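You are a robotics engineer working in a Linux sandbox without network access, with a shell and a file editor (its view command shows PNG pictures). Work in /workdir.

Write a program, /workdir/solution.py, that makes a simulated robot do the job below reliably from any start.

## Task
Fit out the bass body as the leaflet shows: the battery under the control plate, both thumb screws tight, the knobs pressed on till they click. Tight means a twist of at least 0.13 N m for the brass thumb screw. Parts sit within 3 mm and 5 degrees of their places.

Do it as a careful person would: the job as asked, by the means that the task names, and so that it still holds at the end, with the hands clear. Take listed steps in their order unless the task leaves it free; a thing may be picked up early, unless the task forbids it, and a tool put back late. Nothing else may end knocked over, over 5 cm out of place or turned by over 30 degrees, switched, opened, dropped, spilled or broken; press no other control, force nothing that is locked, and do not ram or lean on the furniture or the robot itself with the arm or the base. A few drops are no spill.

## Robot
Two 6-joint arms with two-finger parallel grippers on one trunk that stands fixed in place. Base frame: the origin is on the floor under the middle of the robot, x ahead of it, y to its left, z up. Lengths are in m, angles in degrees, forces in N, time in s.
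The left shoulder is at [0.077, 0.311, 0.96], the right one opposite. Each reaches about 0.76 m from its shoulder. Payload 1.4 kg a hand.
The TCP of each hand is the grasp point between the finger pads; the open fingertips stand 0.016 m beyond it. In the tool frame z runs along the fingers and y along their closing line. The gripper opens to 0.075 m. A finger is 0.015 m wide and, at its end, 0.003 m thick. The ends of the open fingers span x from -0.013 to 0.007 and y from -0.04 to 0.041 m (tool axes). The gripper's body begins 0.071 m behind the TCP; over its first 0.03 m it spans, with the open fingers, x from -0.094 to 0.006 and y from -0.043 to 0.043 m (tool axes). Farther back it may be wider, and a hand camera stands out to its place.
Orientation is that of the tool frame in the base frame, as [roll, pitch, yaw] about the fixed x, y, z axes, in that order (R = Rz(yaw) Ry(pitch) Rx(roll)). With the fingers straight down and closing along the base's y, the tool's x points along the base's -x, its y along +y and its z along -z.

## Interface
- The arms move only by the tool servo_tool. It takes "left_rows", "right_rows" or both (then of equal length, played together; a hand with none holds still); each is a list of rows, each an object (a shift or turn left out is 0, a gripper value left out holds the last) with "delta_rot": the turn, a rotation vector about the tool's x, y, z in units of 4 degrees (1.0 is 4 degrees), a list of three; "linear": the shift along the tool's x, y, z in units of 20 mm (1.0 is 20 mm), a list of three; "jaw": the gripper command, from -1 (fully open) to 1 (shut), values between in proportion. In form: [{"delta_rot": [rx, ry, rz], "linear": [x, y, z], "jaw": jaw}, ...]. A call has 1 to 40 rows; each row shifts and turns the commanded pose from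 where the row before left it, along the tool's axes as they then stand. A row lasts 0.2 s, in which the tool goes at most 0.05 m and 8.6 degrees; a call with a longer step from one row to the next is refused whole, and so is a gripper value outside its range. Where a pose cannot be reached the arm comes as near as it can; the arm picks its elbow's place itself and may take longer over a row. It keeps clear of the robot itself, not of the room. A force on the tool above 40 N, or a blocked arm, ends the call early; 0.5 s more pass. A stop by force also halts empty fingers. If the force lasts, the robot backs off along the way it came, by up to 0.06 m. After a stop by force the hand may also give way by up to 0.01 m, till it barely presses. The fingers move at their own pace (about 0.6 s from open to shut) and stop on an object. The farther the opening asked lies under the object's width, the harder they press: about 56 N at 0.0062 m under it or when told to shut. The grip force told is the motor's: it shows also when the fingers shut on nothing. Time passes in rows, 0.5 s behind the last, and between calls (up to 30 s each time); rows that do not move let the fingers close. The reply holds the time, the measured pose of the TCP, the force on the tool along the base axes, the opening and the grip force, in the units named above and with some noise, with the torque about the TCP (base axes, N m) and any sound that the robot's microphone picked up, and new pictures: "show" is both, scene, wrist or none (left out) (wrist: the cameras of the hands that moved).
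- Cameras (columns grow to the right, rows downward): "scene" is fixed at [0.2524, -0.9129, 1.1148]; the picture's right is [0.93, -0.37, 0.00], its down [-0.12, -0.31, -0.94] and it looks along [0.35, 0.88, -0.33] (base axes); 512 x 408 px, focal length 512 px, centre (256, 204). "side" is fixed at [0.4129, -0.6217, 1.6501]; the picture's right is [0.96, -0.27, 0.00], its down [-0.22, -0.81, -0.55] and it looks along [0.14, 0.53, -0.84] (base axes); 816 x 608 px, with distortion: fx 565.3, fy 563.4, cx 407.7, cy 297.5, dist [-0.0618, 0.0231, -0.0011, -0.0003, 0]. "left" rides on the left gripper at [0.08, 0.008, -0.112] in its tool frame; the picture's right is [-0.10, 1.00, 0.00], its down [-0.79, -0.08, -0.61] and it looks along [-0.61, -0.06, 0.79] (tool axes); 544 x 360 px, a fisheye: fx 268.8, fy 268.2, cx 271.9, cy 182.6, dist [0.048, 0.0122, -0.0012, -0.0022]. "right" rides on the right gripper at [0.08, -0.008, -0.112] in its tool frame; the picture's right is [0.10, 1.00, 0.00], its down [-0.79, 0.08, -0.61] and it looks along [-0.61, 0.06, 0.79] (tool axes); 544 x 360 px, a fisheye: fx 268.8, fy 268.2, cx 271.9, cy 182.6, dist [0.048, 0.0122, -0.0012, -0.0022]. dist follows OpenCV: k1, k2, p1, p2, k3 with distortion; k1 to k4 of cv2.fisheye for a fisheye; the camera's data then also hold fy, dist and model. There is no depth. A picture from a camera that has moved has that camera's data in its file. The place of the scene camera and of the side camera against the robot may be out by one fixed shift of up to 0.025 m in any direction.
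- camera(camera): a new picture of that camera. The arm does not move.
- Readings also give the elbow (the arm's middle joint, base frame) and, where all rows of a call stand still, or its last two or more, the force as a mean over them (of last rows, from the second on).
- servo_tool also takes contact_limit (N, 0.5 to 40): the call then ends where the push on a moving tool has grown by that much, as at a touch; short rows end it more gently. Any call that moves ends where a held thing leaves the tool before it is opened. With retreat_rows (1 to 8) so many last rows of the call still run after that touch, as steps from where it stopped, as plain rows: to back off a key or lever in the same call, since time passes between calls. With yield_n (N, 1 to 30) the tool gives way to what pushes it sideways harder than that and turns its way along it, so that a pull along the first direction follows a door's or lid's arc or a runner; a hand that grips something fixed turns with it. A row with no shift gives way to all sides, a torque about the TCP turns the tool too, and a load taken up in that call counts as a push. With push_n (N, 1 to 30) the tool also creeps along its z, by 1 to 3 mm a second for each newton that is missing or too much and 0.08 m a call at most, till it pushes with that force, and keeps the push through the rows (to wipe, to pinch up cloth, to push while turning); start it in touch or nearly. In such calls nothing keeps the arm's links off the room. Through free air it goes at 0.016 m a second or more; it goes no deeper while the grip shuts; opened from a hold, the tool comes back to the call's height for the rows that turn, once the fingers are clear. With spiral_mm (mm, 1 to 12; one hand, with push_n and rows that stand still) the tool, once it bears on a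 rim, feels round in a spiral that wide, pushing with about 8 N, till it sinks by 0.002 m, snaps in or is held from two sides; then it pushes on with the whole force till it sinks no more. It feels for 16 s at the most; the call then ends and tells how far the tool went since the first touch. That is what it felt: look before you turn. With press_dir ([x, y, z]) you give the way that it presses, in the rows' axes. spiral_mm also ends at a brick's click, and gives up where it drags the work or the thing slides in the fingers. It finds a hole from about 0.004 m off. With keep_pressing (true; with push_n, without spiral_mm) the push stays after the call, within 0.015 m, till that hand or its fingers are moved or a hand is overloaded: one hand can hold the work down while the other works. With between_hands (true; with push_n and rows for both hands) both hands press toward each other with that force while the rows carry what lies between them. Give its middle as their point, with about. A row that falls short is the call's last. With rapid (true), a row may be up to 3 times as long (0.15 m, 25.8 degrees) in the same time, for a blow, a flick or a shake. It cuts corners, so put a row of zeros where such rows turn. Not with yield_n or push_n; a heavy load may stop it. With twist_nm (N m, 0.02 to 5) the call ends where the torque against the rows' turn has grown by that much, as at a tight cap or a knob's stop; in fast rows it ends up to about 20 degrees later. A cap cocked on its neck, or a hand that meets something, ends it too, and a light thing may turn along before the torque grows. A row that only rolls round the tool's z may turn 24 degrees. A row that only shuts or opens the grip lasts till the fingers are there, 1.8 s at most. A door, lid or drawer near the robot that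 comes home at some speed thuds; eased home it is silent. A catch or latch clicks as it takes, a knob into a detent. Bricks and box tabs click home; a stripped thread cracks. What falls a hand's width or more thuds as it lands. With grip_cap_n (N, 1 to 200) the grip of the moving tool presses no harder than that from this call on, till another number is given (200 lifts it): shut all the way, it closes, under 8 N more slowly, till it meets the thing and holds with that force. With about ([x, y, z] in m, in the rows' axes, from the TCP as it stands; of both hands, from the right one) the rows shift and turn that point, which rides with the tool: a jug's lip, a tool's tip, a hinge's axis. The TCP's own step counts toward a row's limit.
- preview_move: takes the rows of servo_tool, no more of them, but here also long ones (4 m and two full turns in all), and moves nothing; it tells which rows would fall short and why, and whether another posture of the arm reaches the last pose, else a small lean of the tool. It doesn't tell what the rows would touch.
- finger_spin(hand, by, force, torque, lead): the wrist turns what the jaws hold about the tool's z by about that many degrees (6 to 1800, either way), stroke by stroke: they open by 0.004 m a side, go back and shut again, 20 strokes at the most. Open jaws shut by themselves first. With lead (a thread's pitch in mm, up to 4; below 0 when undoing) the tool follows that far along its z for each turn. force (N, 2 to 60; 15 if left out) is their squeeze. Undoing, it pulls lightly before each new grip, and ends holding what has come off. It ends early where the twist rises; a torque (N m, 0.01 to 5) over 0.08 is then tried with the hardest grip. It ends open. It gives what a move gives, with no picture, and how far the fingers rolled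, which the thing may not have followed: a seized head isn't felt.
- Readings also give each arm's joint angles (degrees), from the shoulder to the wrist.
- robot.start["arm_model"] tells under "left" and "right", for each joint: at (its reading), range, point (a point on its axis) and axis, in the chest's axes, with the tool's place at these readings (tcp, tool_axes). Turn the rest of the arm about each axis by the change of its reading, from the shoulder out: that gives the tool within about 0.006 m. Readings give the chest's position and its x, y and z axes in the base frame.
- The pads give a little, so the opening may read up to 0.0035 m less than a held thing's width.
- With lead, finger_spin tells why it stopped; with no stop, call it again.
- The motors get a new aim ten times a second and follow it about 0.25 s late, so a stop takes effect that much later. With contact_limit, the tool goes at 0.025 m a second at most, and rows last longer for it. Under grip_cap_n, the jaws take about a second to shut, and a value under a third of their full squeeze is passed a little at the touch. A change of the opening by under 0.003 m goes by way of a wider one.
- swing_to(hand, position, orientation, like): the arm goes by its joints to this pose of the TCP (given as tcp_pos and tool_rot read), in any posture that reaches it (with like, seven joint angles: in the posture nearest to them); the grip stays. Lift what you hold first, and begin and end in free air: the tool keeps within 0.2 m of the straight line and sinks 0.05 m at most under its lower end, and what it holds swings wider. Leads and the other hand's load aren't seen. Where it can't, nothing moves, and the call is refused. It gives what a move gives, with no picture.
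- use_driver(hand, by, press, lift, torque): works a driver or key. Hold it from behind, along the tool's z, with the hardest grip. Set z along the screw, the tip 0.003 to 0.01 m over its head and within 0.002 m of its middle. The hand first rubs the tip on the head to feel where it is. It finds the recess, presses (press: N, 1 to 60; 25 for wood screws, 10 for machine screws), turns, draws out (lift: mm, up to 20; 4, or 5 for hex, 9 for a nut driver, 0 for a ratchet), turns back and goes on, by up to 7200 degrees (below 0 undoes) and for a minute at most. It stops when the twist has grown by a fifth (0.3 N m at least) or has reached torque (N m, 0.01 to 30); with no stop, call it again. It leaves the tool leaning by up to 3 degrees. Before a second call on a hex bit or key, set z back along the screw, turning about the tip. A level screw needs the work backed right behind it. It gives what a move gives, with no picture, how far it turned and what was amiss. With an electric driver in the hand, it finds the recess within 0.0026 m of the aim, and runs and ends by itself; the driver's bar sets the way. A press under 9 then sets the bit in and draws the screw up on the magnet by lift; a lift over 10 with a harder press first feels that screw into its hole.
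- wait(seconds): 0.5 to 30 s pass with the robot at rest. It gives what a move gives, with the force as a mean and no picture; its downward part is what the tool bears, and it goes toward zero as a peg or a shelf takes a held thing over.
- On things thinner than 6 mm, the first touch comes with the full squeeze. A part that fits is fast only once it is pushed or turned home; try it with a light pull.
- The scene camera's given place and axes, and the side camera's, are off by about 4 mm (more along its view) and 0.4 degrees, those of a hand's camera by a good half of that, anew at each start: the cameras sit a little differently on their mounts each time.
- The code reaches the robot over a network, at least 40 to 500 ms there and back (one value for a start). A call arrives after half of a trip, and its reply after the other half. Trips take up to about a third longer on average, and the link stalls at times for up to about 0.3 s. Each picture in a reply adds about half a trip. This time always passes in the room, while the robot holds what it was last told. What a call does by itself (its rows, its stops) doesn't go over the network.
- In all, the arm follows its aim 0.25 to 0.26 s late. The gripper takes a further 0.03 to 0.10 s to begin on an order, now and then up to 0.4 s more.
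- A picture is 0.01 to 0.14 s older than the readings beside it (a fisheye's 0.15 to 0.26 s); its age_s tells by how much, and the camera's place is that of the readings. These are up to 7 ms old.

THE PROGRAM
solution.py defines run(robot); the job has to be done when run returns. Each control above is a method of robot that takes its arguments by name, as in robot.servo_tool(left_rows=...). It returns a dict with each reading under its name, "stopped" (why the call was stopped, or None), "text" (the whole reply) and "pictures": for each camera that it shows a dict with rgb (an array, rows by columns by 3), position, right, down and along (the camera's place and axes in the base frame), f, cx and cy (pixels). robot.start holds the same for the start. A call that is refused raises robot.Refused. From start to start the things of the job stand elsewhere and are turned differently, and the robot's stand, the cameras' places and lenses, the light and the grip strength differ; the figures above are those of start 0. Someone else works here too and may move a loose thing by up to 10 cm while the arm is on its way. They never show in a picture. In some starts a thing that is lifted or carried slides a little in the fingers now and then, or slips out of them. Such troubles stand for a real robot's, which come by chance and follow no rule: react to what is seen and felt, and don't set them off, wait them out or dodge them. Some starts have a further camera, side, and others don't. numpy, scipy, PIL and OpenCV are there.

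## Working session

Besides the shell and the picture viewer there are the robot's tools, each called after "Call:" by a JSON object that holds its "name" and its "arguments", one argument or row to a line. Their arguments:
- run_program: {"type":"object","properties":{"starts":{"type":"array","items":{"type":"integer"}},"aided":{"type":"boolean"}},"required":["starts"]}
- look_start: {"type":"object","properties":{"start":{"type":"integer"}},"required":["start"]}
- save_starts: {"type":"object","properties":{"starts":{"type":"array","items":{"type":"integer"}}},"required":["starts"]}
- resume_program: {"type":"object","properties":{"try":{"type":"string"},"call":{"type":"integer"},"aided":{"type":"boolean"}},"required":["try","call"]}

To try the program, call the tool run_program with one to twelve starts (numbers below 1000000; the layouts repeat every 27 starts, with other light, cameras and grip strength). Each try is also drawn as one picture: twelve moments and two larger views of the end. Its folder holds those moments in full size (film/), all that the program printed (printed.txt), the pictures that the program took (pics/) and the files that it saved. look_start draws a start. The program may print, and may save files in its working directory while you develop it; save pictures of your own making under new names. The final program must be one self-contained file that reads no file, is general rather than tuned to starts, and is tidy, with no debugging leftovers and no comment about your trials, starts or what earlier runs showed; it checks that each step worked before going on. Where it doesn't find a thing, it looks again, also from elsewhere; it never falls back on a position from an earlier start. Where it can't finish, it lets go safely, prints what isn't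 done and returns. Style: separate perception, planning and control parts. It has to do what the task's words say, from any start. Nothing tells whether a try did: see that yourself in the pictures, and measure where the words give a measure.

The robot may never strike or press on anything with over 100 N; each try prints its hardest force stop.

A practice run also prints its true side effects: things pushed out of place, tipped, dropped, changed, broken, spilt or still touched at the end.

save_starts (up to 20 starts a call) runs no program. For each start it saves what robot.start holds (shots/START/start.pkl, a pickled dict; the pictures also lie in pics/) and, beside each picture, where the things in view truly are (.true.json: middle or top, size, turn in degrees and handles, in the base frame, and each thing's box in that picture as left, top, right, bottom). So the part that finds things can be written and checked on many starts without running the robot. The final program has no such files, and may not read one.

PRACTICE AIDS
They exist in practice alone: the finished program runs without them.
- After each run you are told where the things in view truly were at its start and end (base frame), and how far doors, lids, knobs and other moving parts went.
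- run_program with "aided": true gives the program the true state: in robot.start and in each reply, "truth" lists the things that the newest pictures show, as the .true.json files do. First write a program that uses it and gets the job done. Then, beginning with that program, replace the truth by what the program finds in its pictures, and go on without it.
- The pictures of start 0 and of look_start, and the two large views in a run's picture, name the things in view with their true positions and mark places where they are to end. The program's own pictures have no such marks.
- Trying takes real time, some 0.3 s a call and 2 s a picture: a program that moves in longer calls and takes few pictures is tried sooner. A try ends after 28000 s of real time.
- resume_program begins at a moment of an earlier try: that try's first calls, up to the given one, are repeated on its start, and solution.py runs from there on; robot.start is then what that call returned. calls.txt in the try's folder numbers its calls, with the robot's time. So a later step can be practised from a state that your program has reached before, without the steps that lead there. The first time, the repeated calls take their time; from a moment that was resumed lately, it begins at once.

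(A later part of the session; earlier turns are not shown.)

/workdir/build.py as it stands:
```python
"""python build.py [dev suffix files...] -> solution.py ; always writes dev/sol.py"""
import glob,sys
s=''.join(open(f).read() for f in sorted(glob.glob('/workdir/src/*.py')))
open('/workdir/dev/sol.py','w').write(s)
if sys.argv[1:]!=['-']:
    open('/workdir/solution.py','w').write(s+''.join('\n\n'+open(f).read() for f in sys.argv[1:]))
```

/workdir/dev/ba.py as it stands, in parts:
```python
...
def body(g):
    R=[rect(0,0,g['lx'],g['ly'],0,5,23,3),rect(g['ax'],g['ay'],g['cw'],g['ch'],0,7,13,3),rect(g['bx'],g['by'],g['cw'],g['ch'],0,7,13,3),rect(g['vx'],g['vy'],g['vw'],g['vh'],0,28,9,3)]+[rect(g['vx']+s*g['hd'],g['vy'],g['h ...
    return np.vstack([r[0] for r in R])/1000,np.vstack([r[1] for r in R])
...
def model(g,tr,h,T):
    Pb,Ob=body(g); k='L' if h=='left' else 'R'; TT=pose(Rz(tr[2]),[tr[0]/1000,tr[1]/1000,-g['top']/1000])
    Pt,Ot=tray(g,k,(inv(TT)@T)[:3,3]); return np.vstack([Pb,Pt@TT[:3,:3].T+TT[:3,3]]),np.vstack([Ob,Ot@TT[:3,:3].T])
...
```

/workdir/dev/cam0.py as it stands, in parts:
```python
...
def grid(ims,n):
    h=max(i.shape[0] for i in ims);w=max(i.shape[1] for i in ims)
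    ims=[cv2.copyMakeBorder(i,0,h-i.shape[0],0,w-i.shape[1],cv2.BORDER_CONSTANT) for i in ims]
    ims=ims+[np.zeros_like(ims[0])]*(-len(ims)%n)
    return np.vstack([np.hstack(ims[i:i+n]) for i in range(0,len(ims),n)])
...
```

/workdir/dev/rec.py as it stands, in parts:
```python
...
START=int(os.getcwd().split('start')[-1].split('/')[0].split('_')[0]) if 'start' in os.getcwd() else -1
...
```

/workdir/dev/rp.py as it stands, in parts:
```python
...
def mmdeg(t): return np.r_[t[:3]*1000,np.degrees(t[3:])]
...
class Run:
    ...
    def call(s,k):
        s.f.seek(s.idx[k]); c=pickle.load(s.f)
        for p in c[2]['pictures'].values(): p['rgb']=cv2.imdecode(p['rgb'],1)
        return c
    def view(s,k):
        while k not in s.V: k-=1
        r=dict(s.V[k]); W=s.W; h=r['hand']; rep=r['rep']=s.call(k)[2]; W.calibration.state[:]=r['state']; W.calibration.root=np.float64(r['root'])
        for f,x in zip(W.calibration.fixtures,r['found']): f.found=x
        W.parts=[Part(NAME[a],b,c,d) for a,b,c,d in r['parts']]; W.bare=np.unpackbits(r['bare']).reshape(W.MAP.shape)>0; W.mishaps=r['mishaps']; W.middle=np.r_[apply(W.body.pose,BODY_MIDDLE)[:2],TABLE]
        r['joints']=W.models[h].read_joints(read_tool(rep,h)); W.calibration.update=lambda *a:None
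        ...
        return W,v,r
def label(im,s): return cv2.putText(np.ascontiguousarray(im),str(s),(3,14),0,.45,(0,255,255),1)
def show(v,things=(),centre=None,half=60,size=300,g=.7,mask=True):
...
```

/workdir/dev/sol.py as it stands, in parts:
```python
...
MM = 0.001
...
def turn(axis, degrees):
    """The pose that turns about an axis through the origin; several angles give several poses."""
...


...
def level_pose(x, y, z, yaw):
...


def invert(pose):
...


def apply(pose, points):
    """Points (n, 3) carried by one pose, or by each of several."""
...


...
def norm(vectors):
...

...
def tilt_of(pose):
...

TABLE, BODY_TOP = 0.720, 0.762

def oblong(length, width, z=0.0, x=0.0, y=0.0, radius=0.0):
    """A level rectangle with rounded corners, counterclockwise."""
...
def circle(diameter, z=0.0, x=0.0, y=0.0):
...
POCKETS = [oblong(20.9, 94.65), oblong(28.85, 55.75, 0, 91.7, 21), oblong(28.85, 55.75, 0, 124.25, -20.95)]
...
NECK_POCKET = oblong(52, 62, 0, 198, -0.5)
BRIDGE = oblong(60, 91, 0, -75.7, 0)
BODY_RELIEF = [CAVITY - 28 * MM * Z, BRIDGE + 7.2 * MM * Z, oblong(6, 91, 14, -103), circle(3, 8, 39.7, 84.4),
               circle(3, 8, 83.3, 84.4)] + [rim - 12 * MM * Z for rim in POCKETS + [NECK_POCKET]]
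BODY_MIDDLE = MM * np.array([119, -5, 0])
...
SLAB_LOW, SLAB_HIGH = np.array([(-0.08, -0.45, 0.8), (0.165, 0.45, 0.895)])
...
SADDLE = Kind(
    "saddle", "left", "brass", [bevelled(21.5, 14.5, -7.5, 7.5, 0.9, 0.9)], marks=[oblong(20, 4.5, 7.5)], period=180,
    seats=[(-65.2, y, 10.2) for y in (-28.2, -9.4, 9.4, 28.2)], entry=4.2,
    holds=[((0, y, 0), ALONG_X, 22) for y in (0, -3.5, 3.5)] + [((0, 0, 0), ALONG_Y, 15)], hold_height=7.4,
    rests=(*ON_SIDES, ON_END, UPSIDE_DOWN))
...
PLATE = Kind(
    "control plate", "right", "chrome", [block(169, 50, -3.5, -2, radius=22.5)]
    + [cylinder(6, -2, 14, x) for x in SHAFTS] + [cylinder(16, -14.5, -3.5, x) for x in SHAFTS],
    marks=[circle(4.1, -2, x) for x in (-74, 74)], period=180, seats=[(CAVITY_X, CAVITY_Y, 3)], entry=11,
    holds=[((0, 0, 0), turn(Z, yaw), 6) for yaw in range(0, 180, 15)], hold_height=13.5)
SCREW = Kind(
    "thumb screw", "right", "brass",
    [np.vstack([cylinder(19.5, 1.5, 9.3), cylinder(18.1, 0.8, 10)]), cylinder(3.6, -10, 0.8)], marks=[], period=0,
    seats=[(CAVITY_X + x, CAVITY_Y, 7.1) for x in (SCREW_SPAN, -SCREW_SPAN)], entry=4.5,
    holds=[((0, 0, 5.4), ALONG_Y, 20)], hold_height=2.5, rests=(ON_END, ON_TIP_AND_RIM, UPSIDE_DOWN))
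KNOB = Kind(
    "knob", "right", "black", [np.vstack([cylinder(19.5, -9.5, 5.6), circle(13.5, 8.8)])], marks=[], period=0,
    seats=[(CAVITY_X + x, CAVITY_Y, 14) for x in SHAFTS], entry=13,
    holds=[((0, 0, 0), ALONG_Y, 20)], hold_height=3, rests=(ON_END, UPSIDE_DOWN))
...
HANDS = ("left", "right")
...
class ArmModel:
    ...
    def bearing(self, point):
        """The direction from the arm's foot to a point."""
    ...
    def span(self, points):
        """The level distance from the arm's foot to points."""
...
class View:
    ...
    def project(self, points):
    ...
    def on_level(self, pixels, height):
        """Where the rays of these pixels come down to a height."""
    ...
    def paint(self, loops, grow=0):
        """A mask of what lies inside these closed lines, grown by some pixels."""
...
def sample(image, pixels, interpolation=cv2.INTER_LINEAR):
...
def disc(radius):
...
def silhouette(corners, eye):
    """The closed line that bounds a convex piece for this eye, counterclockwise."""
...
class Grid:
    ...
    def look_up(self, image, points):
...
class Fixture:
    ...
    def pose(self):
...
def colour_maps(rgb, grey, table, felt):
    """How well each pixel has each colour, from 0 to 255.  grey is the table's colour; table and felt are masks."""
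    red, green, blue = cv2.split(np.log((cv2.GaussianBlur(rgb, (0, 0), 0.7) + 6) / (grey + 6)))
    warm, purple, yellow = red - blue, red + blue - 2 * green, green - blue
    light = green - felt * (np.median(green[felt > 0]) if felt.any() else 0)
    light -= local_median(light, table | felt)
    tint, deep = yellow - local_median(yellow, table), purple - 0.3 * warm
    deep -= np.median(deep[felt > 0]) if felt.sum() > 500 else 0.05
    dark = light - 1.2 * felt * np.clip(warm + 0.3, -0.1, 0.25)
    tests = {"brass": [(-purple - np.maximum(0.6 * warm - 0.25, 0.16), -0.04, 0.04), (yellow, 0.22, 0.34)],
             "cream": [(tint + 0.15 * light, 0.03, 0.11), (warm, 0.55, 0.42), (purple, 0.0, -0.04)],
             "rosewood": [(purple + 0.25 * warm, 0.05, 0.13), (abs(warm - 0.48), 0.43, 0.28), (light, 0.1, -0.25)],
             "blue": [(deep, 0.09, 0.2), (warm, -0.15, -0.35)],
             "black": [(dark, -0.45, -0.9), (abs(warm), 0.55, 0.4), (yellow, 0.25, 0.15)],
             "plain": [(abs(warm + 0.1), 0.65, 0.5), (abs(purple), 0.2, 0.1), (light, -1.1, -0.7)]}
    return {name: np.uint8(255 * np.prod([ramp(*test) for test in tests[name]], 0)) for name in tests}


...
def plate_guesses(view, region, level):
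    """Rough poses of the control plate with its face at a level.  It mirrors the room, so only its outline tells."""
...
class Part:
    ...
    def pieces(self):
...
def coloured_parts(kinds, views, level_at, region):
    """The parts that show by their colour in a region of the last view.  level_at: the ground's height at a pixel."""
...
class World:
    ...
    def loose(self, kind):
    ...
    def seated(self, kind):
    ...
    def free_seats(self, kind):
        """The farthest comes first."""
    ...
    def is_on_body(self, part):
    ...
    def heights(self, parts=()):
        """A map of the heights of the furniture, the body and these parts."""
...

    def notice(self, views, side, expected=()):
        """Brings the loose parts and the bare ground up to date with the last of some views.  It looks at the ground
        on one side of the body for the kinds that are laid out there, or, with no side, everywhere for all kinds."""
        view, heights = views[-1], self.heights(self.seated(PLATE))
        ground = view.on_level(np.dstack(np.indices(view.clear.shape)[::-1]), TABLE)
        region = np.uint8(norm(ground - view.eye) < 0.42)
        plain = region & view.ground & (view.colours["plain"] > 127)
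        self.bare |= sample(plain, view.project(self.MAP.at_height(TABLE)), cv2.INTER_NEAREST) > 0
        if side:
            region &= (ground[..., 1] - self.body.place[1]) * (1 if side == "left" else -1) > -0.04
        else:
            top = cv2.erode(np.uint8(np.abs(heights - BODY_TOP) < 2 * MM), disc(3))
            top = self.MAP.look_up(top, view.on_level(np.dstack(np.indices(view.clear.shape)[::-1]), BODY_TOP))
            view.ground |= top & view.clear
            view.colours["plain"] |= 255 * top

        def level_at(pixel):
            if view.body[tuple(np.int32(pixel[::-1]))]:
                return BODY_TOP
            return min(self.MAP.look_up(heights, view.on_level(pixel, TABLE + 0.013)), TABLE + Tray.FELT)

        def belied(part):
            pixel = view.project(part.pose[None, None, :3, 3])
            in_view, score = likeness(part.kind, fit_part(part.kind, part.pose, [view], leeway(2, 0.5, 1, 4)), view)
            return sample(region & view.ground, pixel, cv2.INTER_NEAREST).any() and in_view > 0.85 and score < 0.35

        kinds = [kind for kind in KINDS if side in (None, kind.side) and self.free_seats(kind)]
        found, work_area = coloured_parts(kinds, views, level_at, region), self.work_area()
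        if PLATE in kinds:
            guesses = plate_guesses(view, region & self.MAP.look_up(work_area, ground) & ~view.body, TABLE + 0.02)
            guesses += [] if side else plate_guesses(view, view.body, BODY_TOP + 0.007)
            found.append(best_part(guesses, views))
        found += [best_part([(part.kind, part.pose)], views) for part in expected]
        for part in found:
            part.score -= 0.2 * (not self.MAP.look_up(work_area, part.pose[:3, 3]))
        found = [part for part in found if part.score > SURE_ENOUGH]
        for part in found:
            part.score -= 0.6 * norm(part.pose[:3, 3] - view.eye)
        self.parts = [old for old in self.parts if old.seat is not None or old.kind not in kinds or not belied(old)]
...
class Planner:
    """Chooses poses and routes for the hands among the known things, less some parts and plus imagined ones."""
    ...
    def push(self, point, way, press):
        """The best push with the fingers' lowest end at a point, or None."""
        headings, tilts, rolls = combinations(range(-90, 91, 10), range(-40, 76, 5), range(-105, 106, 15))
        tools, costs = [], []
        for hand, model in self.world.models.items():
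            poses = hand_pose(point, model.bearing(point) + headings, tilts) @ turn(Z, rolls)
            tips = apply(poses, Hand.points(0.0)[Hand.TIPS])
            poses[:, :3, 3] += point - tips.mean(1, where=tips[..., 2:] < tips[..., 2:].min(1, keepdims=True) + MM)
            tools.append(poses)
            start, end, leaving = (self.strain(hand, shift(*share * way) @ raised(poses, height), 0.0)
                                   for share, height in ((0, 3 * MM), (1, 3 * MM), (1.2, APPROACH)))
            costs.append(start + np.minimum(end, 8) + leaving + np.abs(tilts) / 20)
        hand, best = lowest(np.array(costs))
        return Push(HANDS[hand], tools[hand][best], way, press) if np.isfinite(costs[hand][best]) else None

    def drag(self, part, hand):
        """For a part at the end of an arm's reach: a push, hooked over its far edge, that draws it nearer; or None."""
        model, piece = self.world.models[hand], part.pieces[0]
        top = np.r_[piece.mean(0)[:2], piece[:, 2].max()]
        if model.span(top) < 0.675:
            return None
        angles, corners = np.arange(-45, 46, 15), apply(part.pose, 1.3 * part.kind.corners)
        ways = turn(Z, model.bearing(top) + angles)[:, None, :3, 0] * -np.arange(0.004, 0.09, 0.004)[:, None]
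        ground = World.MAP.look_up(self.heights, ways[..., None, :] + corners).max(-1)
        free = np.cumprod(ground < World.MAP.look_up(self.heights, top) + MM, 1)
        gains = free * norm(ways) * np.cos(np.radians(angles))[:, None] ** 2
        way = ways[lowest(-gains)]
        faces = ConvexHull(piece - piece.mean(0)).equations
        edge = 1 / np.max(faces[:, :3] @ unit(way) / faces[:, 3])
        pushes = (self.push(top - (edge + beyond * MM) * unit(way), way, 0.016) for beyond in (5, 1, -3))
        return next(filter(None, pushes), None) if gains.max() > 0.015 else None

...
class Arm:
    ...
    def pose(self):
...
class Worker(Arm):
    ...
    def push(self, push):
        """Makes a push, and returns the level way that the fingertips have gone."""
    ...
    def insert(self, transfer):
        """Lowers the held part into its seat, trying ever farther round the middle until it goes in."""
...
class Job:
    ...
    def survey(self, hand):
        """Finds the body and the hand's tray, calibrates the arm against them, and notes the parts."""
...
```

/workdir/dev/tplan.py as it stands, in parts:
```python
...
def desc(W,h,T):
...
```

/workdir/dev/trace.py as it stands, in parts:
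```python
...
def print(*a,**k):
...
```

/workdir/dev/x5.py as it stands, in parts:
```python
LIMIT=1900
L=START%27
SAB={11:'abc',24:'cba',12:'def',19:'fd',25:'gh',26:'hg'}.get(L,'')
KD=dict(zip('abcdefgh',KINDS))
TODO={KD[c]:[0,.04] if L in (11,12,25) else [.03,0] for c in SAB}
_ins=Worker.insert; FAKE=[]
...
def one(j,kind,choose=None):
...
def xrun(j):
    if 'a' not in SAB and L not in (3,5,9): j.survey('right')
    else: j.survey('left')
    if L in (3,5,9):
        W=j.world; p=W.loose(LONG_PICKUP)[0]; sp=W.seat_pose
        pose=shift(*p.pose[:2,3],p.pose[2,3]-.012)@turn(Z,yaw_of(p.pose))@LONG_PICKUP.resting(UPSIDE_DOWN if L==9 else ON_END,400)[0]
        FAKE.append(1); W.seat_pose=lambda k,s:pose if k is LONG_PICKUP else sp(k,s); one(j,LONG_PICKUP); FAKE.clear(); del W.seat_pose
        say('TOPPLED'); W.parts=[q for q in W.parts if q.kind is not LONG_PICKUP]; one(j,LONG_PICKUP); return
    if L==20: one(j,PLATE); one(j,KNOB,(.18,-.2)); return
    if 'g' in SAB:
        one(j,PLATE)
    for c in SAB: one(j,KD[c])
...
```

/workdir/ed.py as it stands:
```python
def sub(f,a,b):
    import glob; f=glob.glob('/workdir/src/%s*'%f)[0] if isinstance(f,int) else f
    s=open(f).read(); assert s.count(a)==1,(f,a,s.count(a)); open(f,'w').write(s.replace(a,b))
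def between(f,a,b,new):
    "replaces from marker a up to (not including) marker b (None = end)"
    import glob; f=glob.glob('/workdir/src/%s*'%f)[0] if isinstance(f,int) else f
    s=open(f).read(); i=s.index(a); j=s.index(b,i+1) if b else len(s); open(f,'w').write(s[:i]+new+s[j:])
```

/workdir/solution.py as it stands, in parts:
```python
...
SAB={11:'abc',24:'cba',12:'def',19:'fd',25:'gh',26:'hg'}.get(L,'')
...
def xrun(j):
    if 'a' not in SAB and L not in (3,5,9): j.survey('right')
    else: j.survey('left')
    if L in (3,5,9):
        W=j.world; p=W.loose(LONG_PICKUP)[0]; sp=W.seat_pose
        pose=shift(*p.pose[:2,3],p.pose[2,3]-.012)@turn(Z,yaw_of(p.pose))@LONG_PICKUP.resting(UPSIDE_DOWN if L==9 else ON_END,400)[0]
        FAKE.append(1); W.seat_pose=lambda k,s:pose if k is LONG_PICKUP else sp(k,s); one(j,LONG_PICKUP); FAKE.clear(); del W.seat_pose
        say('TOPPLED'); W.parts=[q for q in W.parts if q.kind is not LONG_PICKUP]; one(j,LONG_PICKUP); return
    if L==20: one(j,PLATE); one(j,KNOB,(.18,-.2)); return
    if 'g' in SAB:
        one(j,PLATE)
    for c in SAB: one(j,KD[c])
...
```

```bash
cd /workdir/dev; export OMP_NUM_THREADS=1 OPENBLAS_NUM_THREADS=1; cat > n.py <<'EOF'
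from rp import *
import glob
np.set_printoptions(precision=1,suppress=True,linewidth=200)
for run in ('021','019'):
  for d in sorted(glob.glob(f'../runs/{run}_start*')):
    n=int(d.split('start')[1]); R=Run(run,n); k=sorted(R.V)[25]; W,v,r=R.view(k)
    b=[t for t in R.call(0)[2]['truth'] if 'body' in t['name']][0]
    W0,_,_=R.view(sorted(R.V)[8]); o0=(np.array(b['centre'])-apply(W0.body.pose,BODY_MIDDLE))[:2]*1000
    W,v,r=R.view(sorted(R.V)[18])
    print(n,n%27,o0,(np.array(b['centre'])-apply(W.body.pose,BODY_MIDDLE))[:2]*1000,*[(mmdeg(W.models[h].errors[0])[:5],round(float(W.models[h].errors[2,0]),1)) for h in HANDS])
ims=[]
for run,n,ks in (('023',74,(63,65)),('022',47,(73,75)),('023',47,(63,65))):
    R=Run(run,n)
    for k in ks:
        W,v,r=R.view(k); print(np.round(v.eye*1000))
        L=[np.c_[np.full(60,x),np.linspace(-.45,0,60),np.full(60,z)] for x,z in ((.165,.893),(.165,.835))]
        ims.append(label(show(v,L+[(p.kind,p.pose) for p in W.loose(KNOB)],size=640,mask=False)[:423],f'{run} {n}:{k}'))
wr('a',grid(ims,3))
EOF
python n.py | sed 's/array//g'
```

```text
112 4 [15.1  1.6] [7.9 3.7] (([-6.2, -0.1, -0.9,  0.2, -1. ]), -0.1) (([ 6.2,  0.1, -1. ,  0.1, -1. ]), -0.4)
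116 8 [-3.  -4.2] [-5.  -2.9] (([-2.4,  1.9, -1.2,  0.1, -0.9]), -0.2) (([ 2.3, -1.9, -0.2,  0.5, -0.6]), 0.1)
153 18 [13.2 -3.8] [ 8.  -1.4] (([-5.3,  1.5, -2.9,  0.1, -0.9]), -0.2) (([ 5.2, -1.5, -0.1, -0.2, -0.9]), -0.2)
32 5 [11.1 -2.6] [2.3 2.3] (([-7.1,  2. , -0.5,  0.3, -1.4]), -0.1) (([ 7.1, -2. , -0.8, -0. , -0.8]), -0.5)
37 10 [12.8  3.1] [8.6 3.7] (([-3.8, -0.5, -0.5,  0.3, -1.2]), -0.1) (([ 3.7,  0.5, -2.2, -0.3, -0.6]), -0.2)
40 13 [2.8 7.7] [ 5.7 -2.9] (([-1.7, -5.2, -0.2, -0.3, -0.7]), -0.8) (([ 1.7,  5.2,  1.3, -0.1, -0.6]), 0.6)
41 14 [12.7 -0.7] [6.  0.5] (([-6.2, -0.4, -1.6,  0.3, -1. ]), -0.1) (([ 6.3,  0.4, -3.1, -0.1, -1. ]), -0.3)
44 17 [15.9  3.2] [3.5 2.4] (([-11.4,  -2.5,  -0.7,   0.3,  -0.6]), -0.6) (([11.3,  2.5, -1.1, -0.1, -0.2]), -0.1)
47 20 [12.7 -0.2] [ 7.8 -0.3] (([-4.1, -1. ,  0. , -0. , -0.4]), -0.2) (([ 4.1,  1. , -1.4, -0.5, -0.9]), -0.1)
48 21 [15.7 -4.6] [12.4  1.2] (([ 0.3,  1.6, -1.3,  0.2, -1.2]), 0.7) (([-0.4, -1.6,  0.8,  0.1, -0.2]), -0.5)
61 7 [ 0.8 -5.1] [ 2.2 -4.6] (([ 0.8,  0.2, -0.6,  0.2, -0.5]), 0.2) (([-0.8, -0.1, -0.2, -0.2, -0.6]), -0.0)
76 22 [7. 5.] [6.5 1.8] (([-2.7,  0.5, -2.5,  0.1, -0.7]), -0.5) (([ 2.6, -0.5,  0.9,  0.2, -1.1]), 0.4)
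126 18 [13.4 -5.2] [ 7.9 -1.7] (([-5.3,  1.7, -2.3,  0.1, -0.9]), -0.1) (([ 5.2, -1.7,  1. , -0.1, -1.1]), -0.2)
27 0 [-2.8  1.7] [ 6.5 -2.5] (([ 6.2, -0.1, -2.4, -0.1, -1.4]), 0.2) (([-6.2,  0. , -0.7, -0.1, -1.5]), 0.5)
28 1 [-11.6   2.1] [0.9 1.8] (([11.2,  0.9, -0.9,  0.4, -0.8]), 0.6) (([-11.2,  -1. ,   1. ,  -0.3,  -0.4]), 0.1)
29 2 [22.9 -4.1] [12.1 -0.8] (([-8.8,  0.7, -1.4,  0.3, -0.8]), -0.1) (([ 8.8, -0.7, -4.5, -0.1, -0.7]), -0.5)
30 3 [14.5  6.7] [15.8  2.3] (([-0.3, -3. , -3.3,  0.4, -0.5]), -0.2) (([ 0.4,  2.9, -1.9,  0.1, -1.1]), 0.2)
33 6 [-11.5  -0.5] [ 0.1 -3.2] (([ 9.8, -0.5, -2.8,  0.3, -0.9]), 0.3) (([-9.9,  0.4,  2.8, -0.2, -0.8]), 0.3)
34 7 [ 0.6 -3.9] [ 2.5 -3.9] (([ 0.8,  0.2, -1.2,  0.2, -0.5]), 0.1) (([-0.8, -0.1, -0.5, -0.1, -0.7]), -0.0)
36 9 [13.7 -2.9] [13.8 -6.8] (([-1.7, -0.7, -1.4, -0.2, -0.6]), -0.4) (([ 1.7,  0.7, -3.4, -0. , -1. ]), 0.3)
42 15 [1.2 1.7] [-8.6  1.7] (([-9.5, -0.5,  2.7,  0. , -0.5]), -0.5) (([ 9.5,  0.5,  1.9,  0. , -0.8]), 0.0)
70 16 [ 0.8 -1.2] [-1.9  0.9] (([-1.6,  0.2,  0.3,  0.2, -0.7]), 0.2) (([ 1.6, -0.2,  2.9, -0.1, -0.8]), -0.1)
85 4 [15.6  1.2] [7.7 3.6] (([-6.3, -0.3, -0.6,  0.1, -1. ]), -0.0) (([ 6.2,  0.3, -2.4, -0. , -1.1]), -0.4)
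89 8 [-7.5  3. ] [-6.2  0.4] (([-0.4, -0.4, -0.9,  0.1, -0.9]), -0.4) (([ 0.4,  0.4, -0.9, -0. , -0.9]), 0.2)
[ 198. -208.  910.]
[ 197. -208.  910.]
[ 196. -201.  910.]
[ 197. -202.  910.]
[ 224. -141.  926.]
[ 223. -142.  926.]
```

View /workdir/v/a.png

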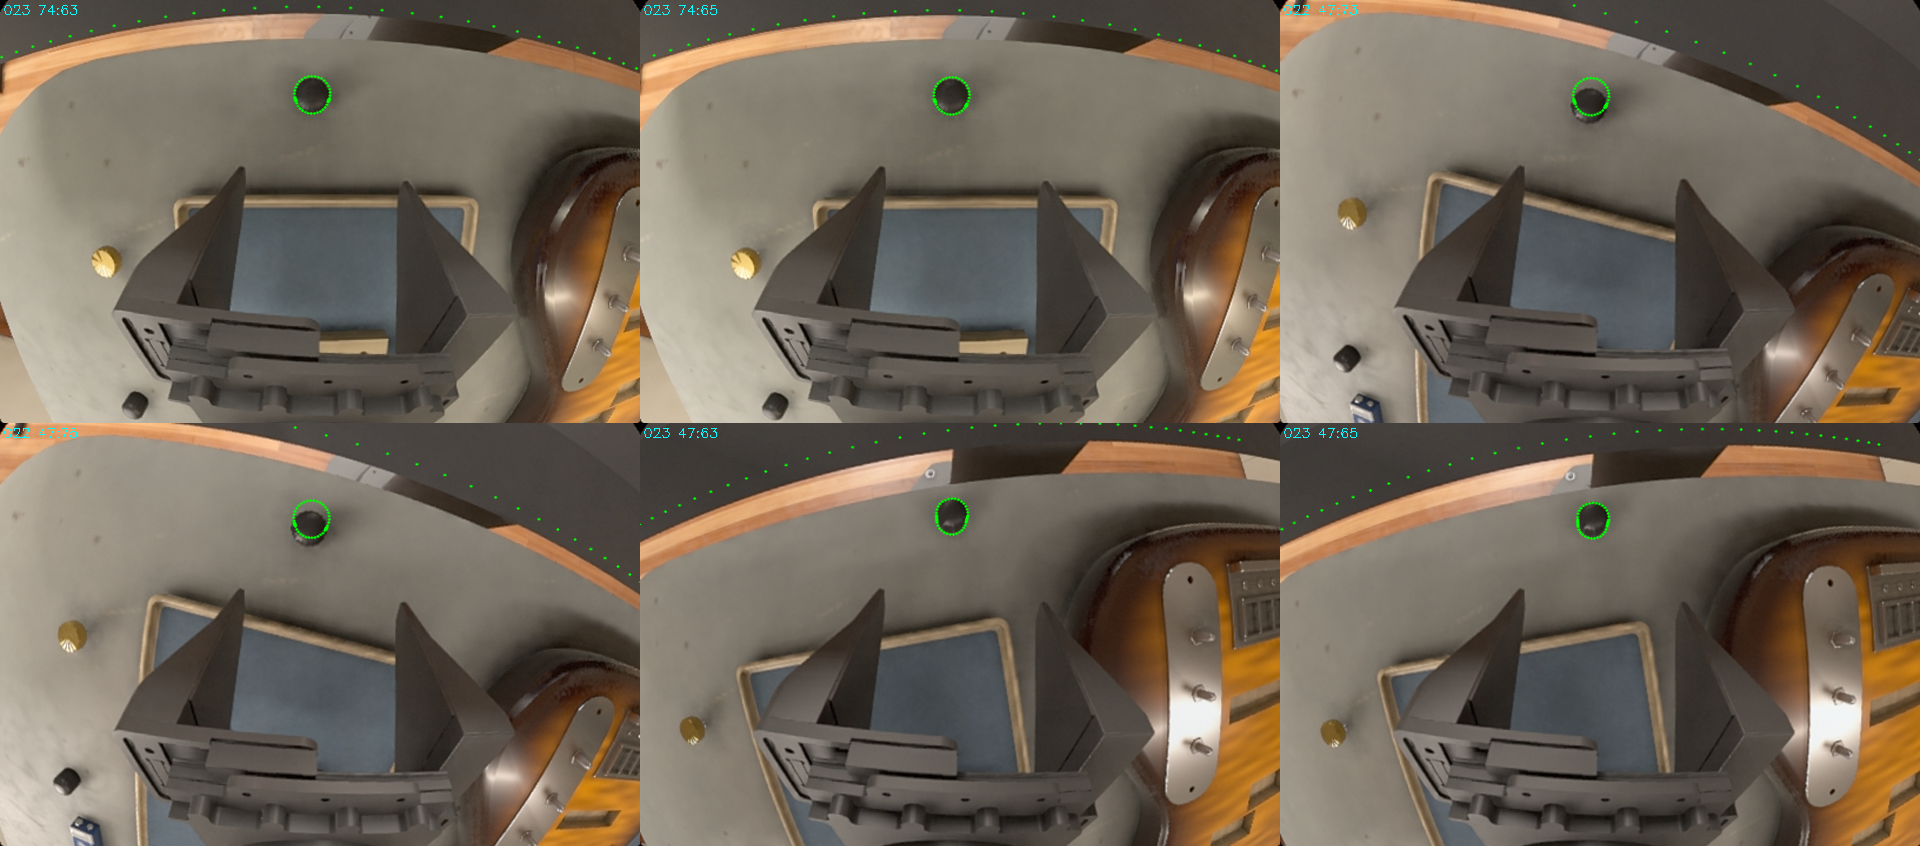

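```bash
cd /workdir/dev; export OMP_NUM_THREADS=1 OPENBLAS_NUM_THREADS=1; cat > n.py <<'EOF'
from rp import *
ims=[]
for n,k0,name,pt in ((53,189,'screw',(.487,-.111,.772)),(51,280,'saddle',(.325,.046,.778)),(52,80,'screw',(.433,.004,.757))):
    R=Run('023',n); b=[t for t in R.call(0)[2]['truth'] if 'body' in t['name']][0]; c=0; seen=[]
    for k in sorted(R.V):
        if k<k0 or k>k0+150: continue
        W,v,r=R.view(k); p=pt+(apply(W.body.pose,BODY_MIDDLE)-b['centre'])*(1,1,0)
        if sample(v.clear,v.project(p[None,None]),cv2.INTER_NEAREST).any() and norm(p-v.eye)<.3:
            seen.append((k,int(1000*norm(p-v.eye))))
            if c<3:
                c+=1; ims.append(label(show(v,[],p,60,260),f'{n}:{k}')); v.rgb=np.dstack([v.colours['brass']]*3); ims.append(show(v,[],p,60,260))
    print(n,seen)
wr('a',grid(ims,6))
EOF
python n.py
```

```text
53 [(191, 226), (193, 235), (195, 250), (197, 285), (217, 181), (225, 262), (275, 174), (284, 236), (288, 281), (290, 256), (334, 264)]
51 [(282, 222), (284, 235), (286, 262), (288, 278), (308, 166), (310, 174), (312, 226), (315, 226), (370, 165), (372, 176), (374, 214)]
52 [(80, 297), (98, 194), (107, 220), (110, 272), (158, 202), (167, 237), (170, 274), (181, 271)]
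```

View /workdir/v/a.png

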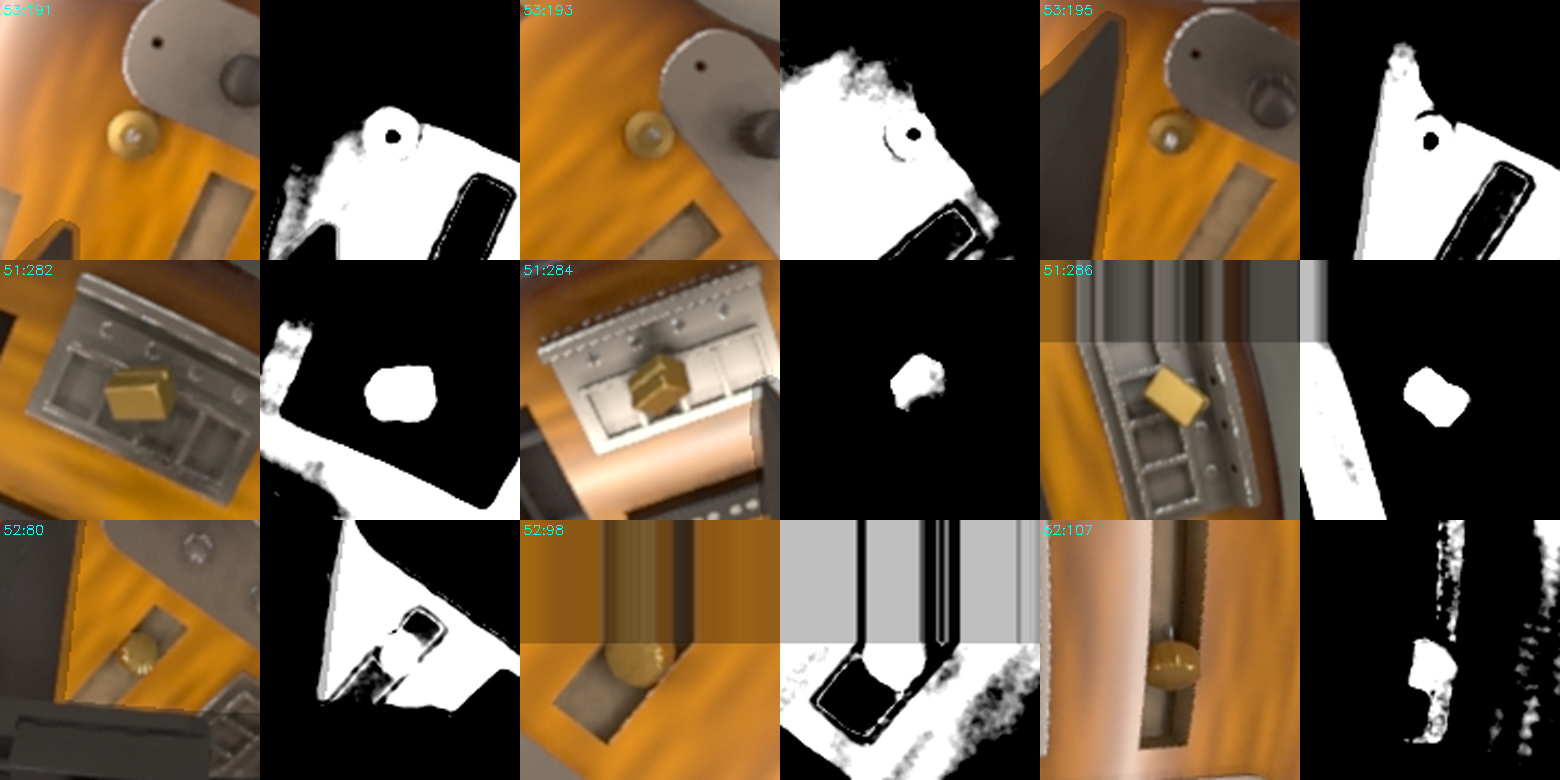

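```bash
cd /workdir/dev; export OMP_NUM_THREADS=1 OPENBLAS_NUM_THREADS=1; cat > n.py <<'EOF'
from rp import *
import glob
np.set_printoptions(precision=2,suppress=True,linewidth=200)
for run in ('021','019'):
  for d in sorted(glob.glob(f'../runs/{run}_start*')):
    n=int(d.split('start')[1]); R=Run(run,n); A=[];B=[]
    for k in sorted(R.V)[4:40:2]:
        W,v,r=R.view(k); red,green,blue=cv2.split(np.log((cv2.GaussianBlur(v.rgb,(0,0),.7)+6)/(W.greys[r['hand']]+6))); h=red-green
        m=v.paint([silhouette(p.pieces[0],v.eye) for p in W.parts if p.kind.colour=='brass'])&v.clear&(v.colours['brass']>127)
        A+=list(h[m>0]); B+=list(h[(cv2.erode(v.body&v.clear&(v.colours['brass']>127),disc(2))>0)]) if not r['held'] else []
    print(n,np.percentile(A,[5,50,90,99]),np.percentile(B,[1,5,50,95]))
EOF
python n.py
cat > n2.py <<'EOF'
from rp import *
import sol
from tplan import desc
R=Run('023',47); W,v,r=R.view(65)
p=min(W.loose(KNOB),key=lambda p:p.pose[0,3])
_c=sol.combinations
sol.combinations=lambda a,b,c:_c(a,range(-65,76,5),c)
for x,y in ((.15,-.124),(.159,-.124),(.165,-.3),(.171,-.206),(.16,-.4)):
    p.pose=level_pose(x,y,.7295,0); P=Planner(W,p)
    for b in (5,1,-3):
        pu=P.push(np.array([x-.00975-b*MM,y,.738]),.04*X,.016)
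        if pu: print(x,y,b,desc(W,pu.hand,pu.tool),np.round(pu.tool[:3,2],2),np.round(pu.tool[:3,1],2)); break
    else: print(x,y,None)
EOF
python n2.py
```

```text
112 [0.08 0.2  0.28 0.36] [0.16 0.2  0.46 0.52]
116 [0.06 0.21 0.3  0.42] [0.18 0.22 0.5  0.55]
153 [0.1  0.22 0.27 0.31] [0.22 0.24 0.52 0.56]
32 [0.12 0.22 0.28 0.37] [0.43 0.44 0.51 0.54]
37 [0.08 0.2  0.26 0.45] [0.09 0.18 0.43 0.52]
40 [0.1  0.2  0.27 0.38] [0.17 0.2  0.45 0.52]
41 [-0.02  0.2   0.27  0.35] [-0.03  0.11  0.22  0.55]
44 [0.04 0.21 0.27 0.37] [0.17 0.29 0.5  0.54]
47 [0.08 0.21 0.28 0.34] [0.19 0.21 0.5  0.55]
48 [0.06 0.22 0.29 0.37] [0.14 0.19 0.49 0.54]
61 [-0.02  0.19  0.26  0.36] [0.13 0.2  0.44 0.53]
76 [0.05 0.21 0.31 0.45] [0.11 0.23 0.37 0.53]
126 [0.02 0.19 0.24 0.3 ] [0.39 0.44 0.51 0.57]
27 [0.11 0.21 0.28 0.33] [0.18 0.23 0.51 0.54]
28 [-0.03  0.19  0.27  0.32] [0.23 0.35 0.51 0.55]
29 [0.07 0.16 0.24 0.29] [0.23 0.41 0.5  0.56]
30 [-0.08  0.22  0.29  0.36] [-0.08  0.12  0.24  0.56]
33 [0.07 0.2  0.26 0.33] [0.18 0.21 0.5  0.54]
34 [0.13 0.23 0.3  0.4 ] [0.22 0.26 0.52 0.55]
36 [0.06 0.21 0.3  0.39] [0.14 0.2  0.43 0.52]
42 [0.01 0.19 0.26 0.31] [0.13 0.25 0.46 0.54]
70 [0.07 0.2  0.25 0.32] [0.44 0.46 0.51 0.55]
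85 [0.05 0.18 0.24 0.29] [0.17 0.22 0.3  0.5 ]
89 [0.07 0.21 0.28 0.33] [0.18 0.2  0.48 0.52]
0.15 -0.124 5 r0.20 t65 j6:-87 m30 [-0.83  0.36 -0.42] [-0.53 -0.32  0.78]
0.159 -0.124 5 r0.20 t-54 j6:95 m22 [-0.82  0.08 -0.57] [ 0.58  0.2  -0.79]
0.165 -0.3 5 r0.10 t-50 j6:-83 m34 [-0.77  0.   -0.64] [-0.64  0.    0.77]
0.171 -0.206 5 r0.14 t50 j6:-77 m37 [-0.74  0.21 -0.64] [-0.67 -0.08  0.74]
0.16 -0.4 5 r0.14 t-54 j6:-84 m32 [-0.82 -0.01 -0.57] [-0.56  0.25  0.79]
```

```bash
cd /workdir; cat > /tmp/e2.py <<'EOF'
import sys; sys.path.insert(0,'/workdir')
from ed import *
sub(40,"""             "plain": [""","""             "orange": [(red - green, 0.33, 0.41)],
             "plain": [""")
sub(45,"view, heights = views[-1], self.heights(self.seated(PLATE))","view, heights = views[-1], self.heights([part for part in self.parts if part.seat is not None])")
sub(45,"""            top = cv2.erode(np.uint8(np.abs(heights - BODY_TOP) < 2 * MM), disc(3))
            top = self.MAP.look_up(top, view.on_level(np.dstack(np.indices(view.clear.shape)[::-1]), BODY_TOP))
            view.ground |= top & view.clear
            view.colours["plain"] |= 255 * top
""","""            self.count_body_as_ground(view, heights)
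""")
sub(45,"""                return BODY_TOP
""","""                return np.clip(self.MAP.look_up(heights, view.on_level(pixel, BODY_TOP + 0.013)), BODY_TOP, BRIDGE_TOP)
""")
sub(45,"    def notice(self",'''    def count_body_as_ground(self, view, heights):
        """Lets parts be found on the body's face, the bridge and the plate, and keeps the varnish apart from brass."""
        top = cv2.erode(np.uint8((heights > BODY_TOP - MM) & (heights < BRIDGE_TOP + MM)), disc(2))
        top = self.MAP.look_up(top, view.on_level(np.dstack(np.indices(view.clear.shape)[::-1]), BODY_TOP))
        view.ground |= top & view.clear
        view.colours["plain"] |= 255 * top
        view.colours["brass"] = np.minimum(view.colours["brass"], 255 - view.body * view.colours["orange"])

    def notice(self''')
sub(15,"TABLE, BODY_TOP = 0.720, 0.762","TABLE, BODY_TOP, BRIDGE_TOP = 0.720, 0.762, 0.7692")
sub(15,"""BRIDGE + 7.2 * MM * Z, oblong(6, 91, 14, -103), circle(3, 8, 39.7, 84.4),
               circle(3, 8, 83.3, 84.4)] + [rim - 12 * MM * Z for rim in POCKETS + [NECK_POCKET]]""",
"""BRIDGE + (BRIDGE_TOP - BODY_TOP) * Z, oblong(6, 91, 14, -103),
               *(circle(3, 8, x, 84.4) for x in (39.7, 83.3)), *(rim - 12 * MM * Z for rim in POCKETS + [NECK_POCKET])]""")
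sub(50,"range(-40, 76, 5), range(-105","range(-55, 76, 5), range(-105")
sub(50,'''"""For a part at the end of an arm's reach: a push, hooked over its far edge, that draws it nearer; or None."""''',
'''"""For a part at the end of an arm's reach or under the slab: a push, hooked over its far edge, that draws it
        to where it can be grasped; or None."""''')
sub(50,"""        if model.span(top) < 0.675:
            return None
""","""        under_slab = top[0] < SLAB_HIGH[0] + 0.015
        if model.span(top) < 0.675 and not under_slab:
            return None
""")
sub(50,"""        ways = turn(Z, model.bearing(top) + angles)[:, None""","""        bearings = angles + (180 if under_slab else model.bearing(top))
        ways = turn(Z, bearings)[:, None""")
EOF
python /tmp/e2.py && python build.py - && awk 'length>120' dev/sol.py; cd dev; export OMP_NUM_THREADS=1 OPENBLAS_NUM_THREADS=1; cat > n.py <<'EOF'
from rp import *
for run,n,kind,ks in (('023',53,SCREW,(191,193,195,217,275,284)),('023',51,SADDLE,(282,284,286,308,310,312,370,372,374))):
    R=Run(run,n)
    for k in ks:
        W,v,r=R.view(k); old=list(W.parts); W.notice([v],None)
        print(n,k,[(p.kind.name,np.int32(p.pose[:3,3]*1000).tolist(),int(tilt_of(p.pose)),'%.2f'%p.score) for p in W.parts if p not in old and W.is_on_body(p)])
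# false positives on the body in whole runs
for run,n in (('021',32),('021',41),('019',30),('019',36),('021',112)):
    R=Run(run,n); c=0
    for k in sorted(R.V)[20::3]:
        if R.V[k]['held']: continue
        W,v,r=R.view(k)
        if (v.body&v.clear).sum()<20000: continue
        c+=1; old=list(W.parts); W.notice([v],None)
        new=[(p.kind.name,np.int32(apply(invert(W.body.pose),p.pose[:3,3])*1000).tolist(),int(tilt_of(p.pose)),'%.2f'%p.score) for p in W.parts if p not in old and W.is_on_body(p)]
        if new: print(n,k,new)
    print(n,c,'views')
EOF
python n.py
```

```text
53 191 [('thumb screw', [491, -116, 771], 179, '0.86')]
53 193 [('thumb screw', [491, -116, 771], 179, '0.81')]
53 195 [('thumb screw', [495, -121, 771], 90, '0.55')]
53 217 []
53 275 [('thumb screw', [483, -111, 772], 179, '0.84')]
53 284 [('thumb screw', [483, -111, 771], 179, '0.70')]
51 282 [('saddle', [330, 43, 776], 89, '0.71')]
51 284 [('thumb screw', [320, 42, 776], 53, '0.65')]
51 286 [('thumb screw', [325, 39, 779], 89, '0.66')]
51 308 []
51 310 []
51 312 [('thumb screw', [326, 40, 778], 90, '0.61')]
51 370 []
51 372 [('saddle', [328, 43, 776], 0, '0.64')]
51 374 [('thumb screw', [332, 47, 779], 89, '0.54')]
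32 79 [('thumb screw', [-65, -10, 16], 0, '0.65')]
32 11 views
41 441 [('thumb screw', [49, -84, 11], 0, '0.87')]
41 921 [('knob', [-41, -106, 16], 0, '0.55')]
41 8 views
30 1122 [('knob', [-61, -82, 10], 0, '0.86')]
30 5 views
36 10 views
112 430 [('control plate', [-23, -84, 5], 1, '0.81')]
112 8 views
```

```bash
cd /workdir; cat > /tmp/e3.py <<'EOF'
import sys; sys.path.insert(0,'/workdir')
from ed import *
sub(45,"""        found, work_area = coloured_parts(kinds, views, level_at, region), self.work_area()
""","""        lost = [kind for kind in kinds if not side and len(self.loose(kind)) < len(self.free_seats(kind))]
        found, work_area = coloured_parts(kinds, views, level_at, region & ~view.body), self.work_area()
        found += coloured_parts(lost, views, level_at, region & view.body)
""")
sub(45,"guesses += [] if side else plate_guesses(view, view.body, BODY_TOP + 0.007)","guesses += plate_guesses(view, view.body, BODY_TOP + 0.007) if PLATE in lost else []")
sub(45,'''It looks at the ground
        on one side of the body for the kinds that are laid out there, or, with no side, everywhere for all kinds."""''','''It looks on one side
        of the body for the kinds that are laid out there; or, with no side, on the whole table for all kinds, and on
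        the body for those that are lost."""''')
EOF
python /tmp/e3.py && python build.py - && awk 'length>120' dev/sol.py; cd dev; export OMP_NUM_THREADS=1 OPENBLAS_NUM_THREADS=1; sed -i '/^# false/,$d' n.py; python n.py; cd ..
python - <<'EOF'
s=open('/workdir/dev/x5.py').read()
s=s.replace("LIMIT=1900","LIMIT=1000").replace("SAB={11:'abc',24:'cba',12:'def',19:'fd',25:'gh',26:'hg'}","SAB={11:'a',24:'a',12:'a',19:'g',25:'g',26:'g'}").replace("[0,.04] if L in (11,12,25) else [.03,0]","[{11:.012,24:.03,12:.05,19:.012,25:.025,26:.035}[L]]")
s=s.replace("    if L==20: one(j,PLATE); one(j,KNOB,(.18,-.2)); return","""    if L==20:
        if START<120: j.survey('left')
        one(j,PLATE); one(j,KNOB,(.18,-.2)); return""")
open('/workdir/dev/x6.py','w').write(s)
EOF
python build.py dev/rec.py dev/trace.py dev/x6.py
```

```text
53 191 [('thumb screw', [491, -116, 771], 179, '0.86')]
53 193 [('thumb screw', [491, -116, 771], 179, '0.81')]
53 195 [('thumb screw', [495, -121, 771], 90, '0.55')]
53 217 []
53 275 [('thumb screw', [483, -111, 772], 179, '0.84')]
53 284 [('thumb screw', [483, -111, 771], 179, '0.70')]
51 282 [('saddle', [330, 43, 776], 89, '0.71')]
51 284 [('thumb screw', [320, 42, 776], 53, '0.65')]
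51 286 [('thumb screw', [325, 39, 779], 89, '0.66')]
51 308 []
51 310 []
51 312 [('thumb screw', [326, 40, 778], 90, '0.61')]
51 370 []
51 372 [('saddle', [328, 43, 776], 0, '0.64')]
51 374 []
```

```bash
cd /workdir; python - <<'EOF'
s=open('/workdir/dev/x6.py').read()
s=s.replace("""    if 'a' not in SAB and L not in (3,5,9): j.survey('right')
    else: j.survey('left')""","""    j.survey('right')
    if SAB: j.survey('left')""")
open('/workdir/dev/x6.py','w').write(s)
EOF
python build.py dev/rec.py dev/trace.py dev/x6.py; python -c "import ast;ast.parse(open('solution.py').read())"; cp -r src src_024
```

```text
(no output)
```

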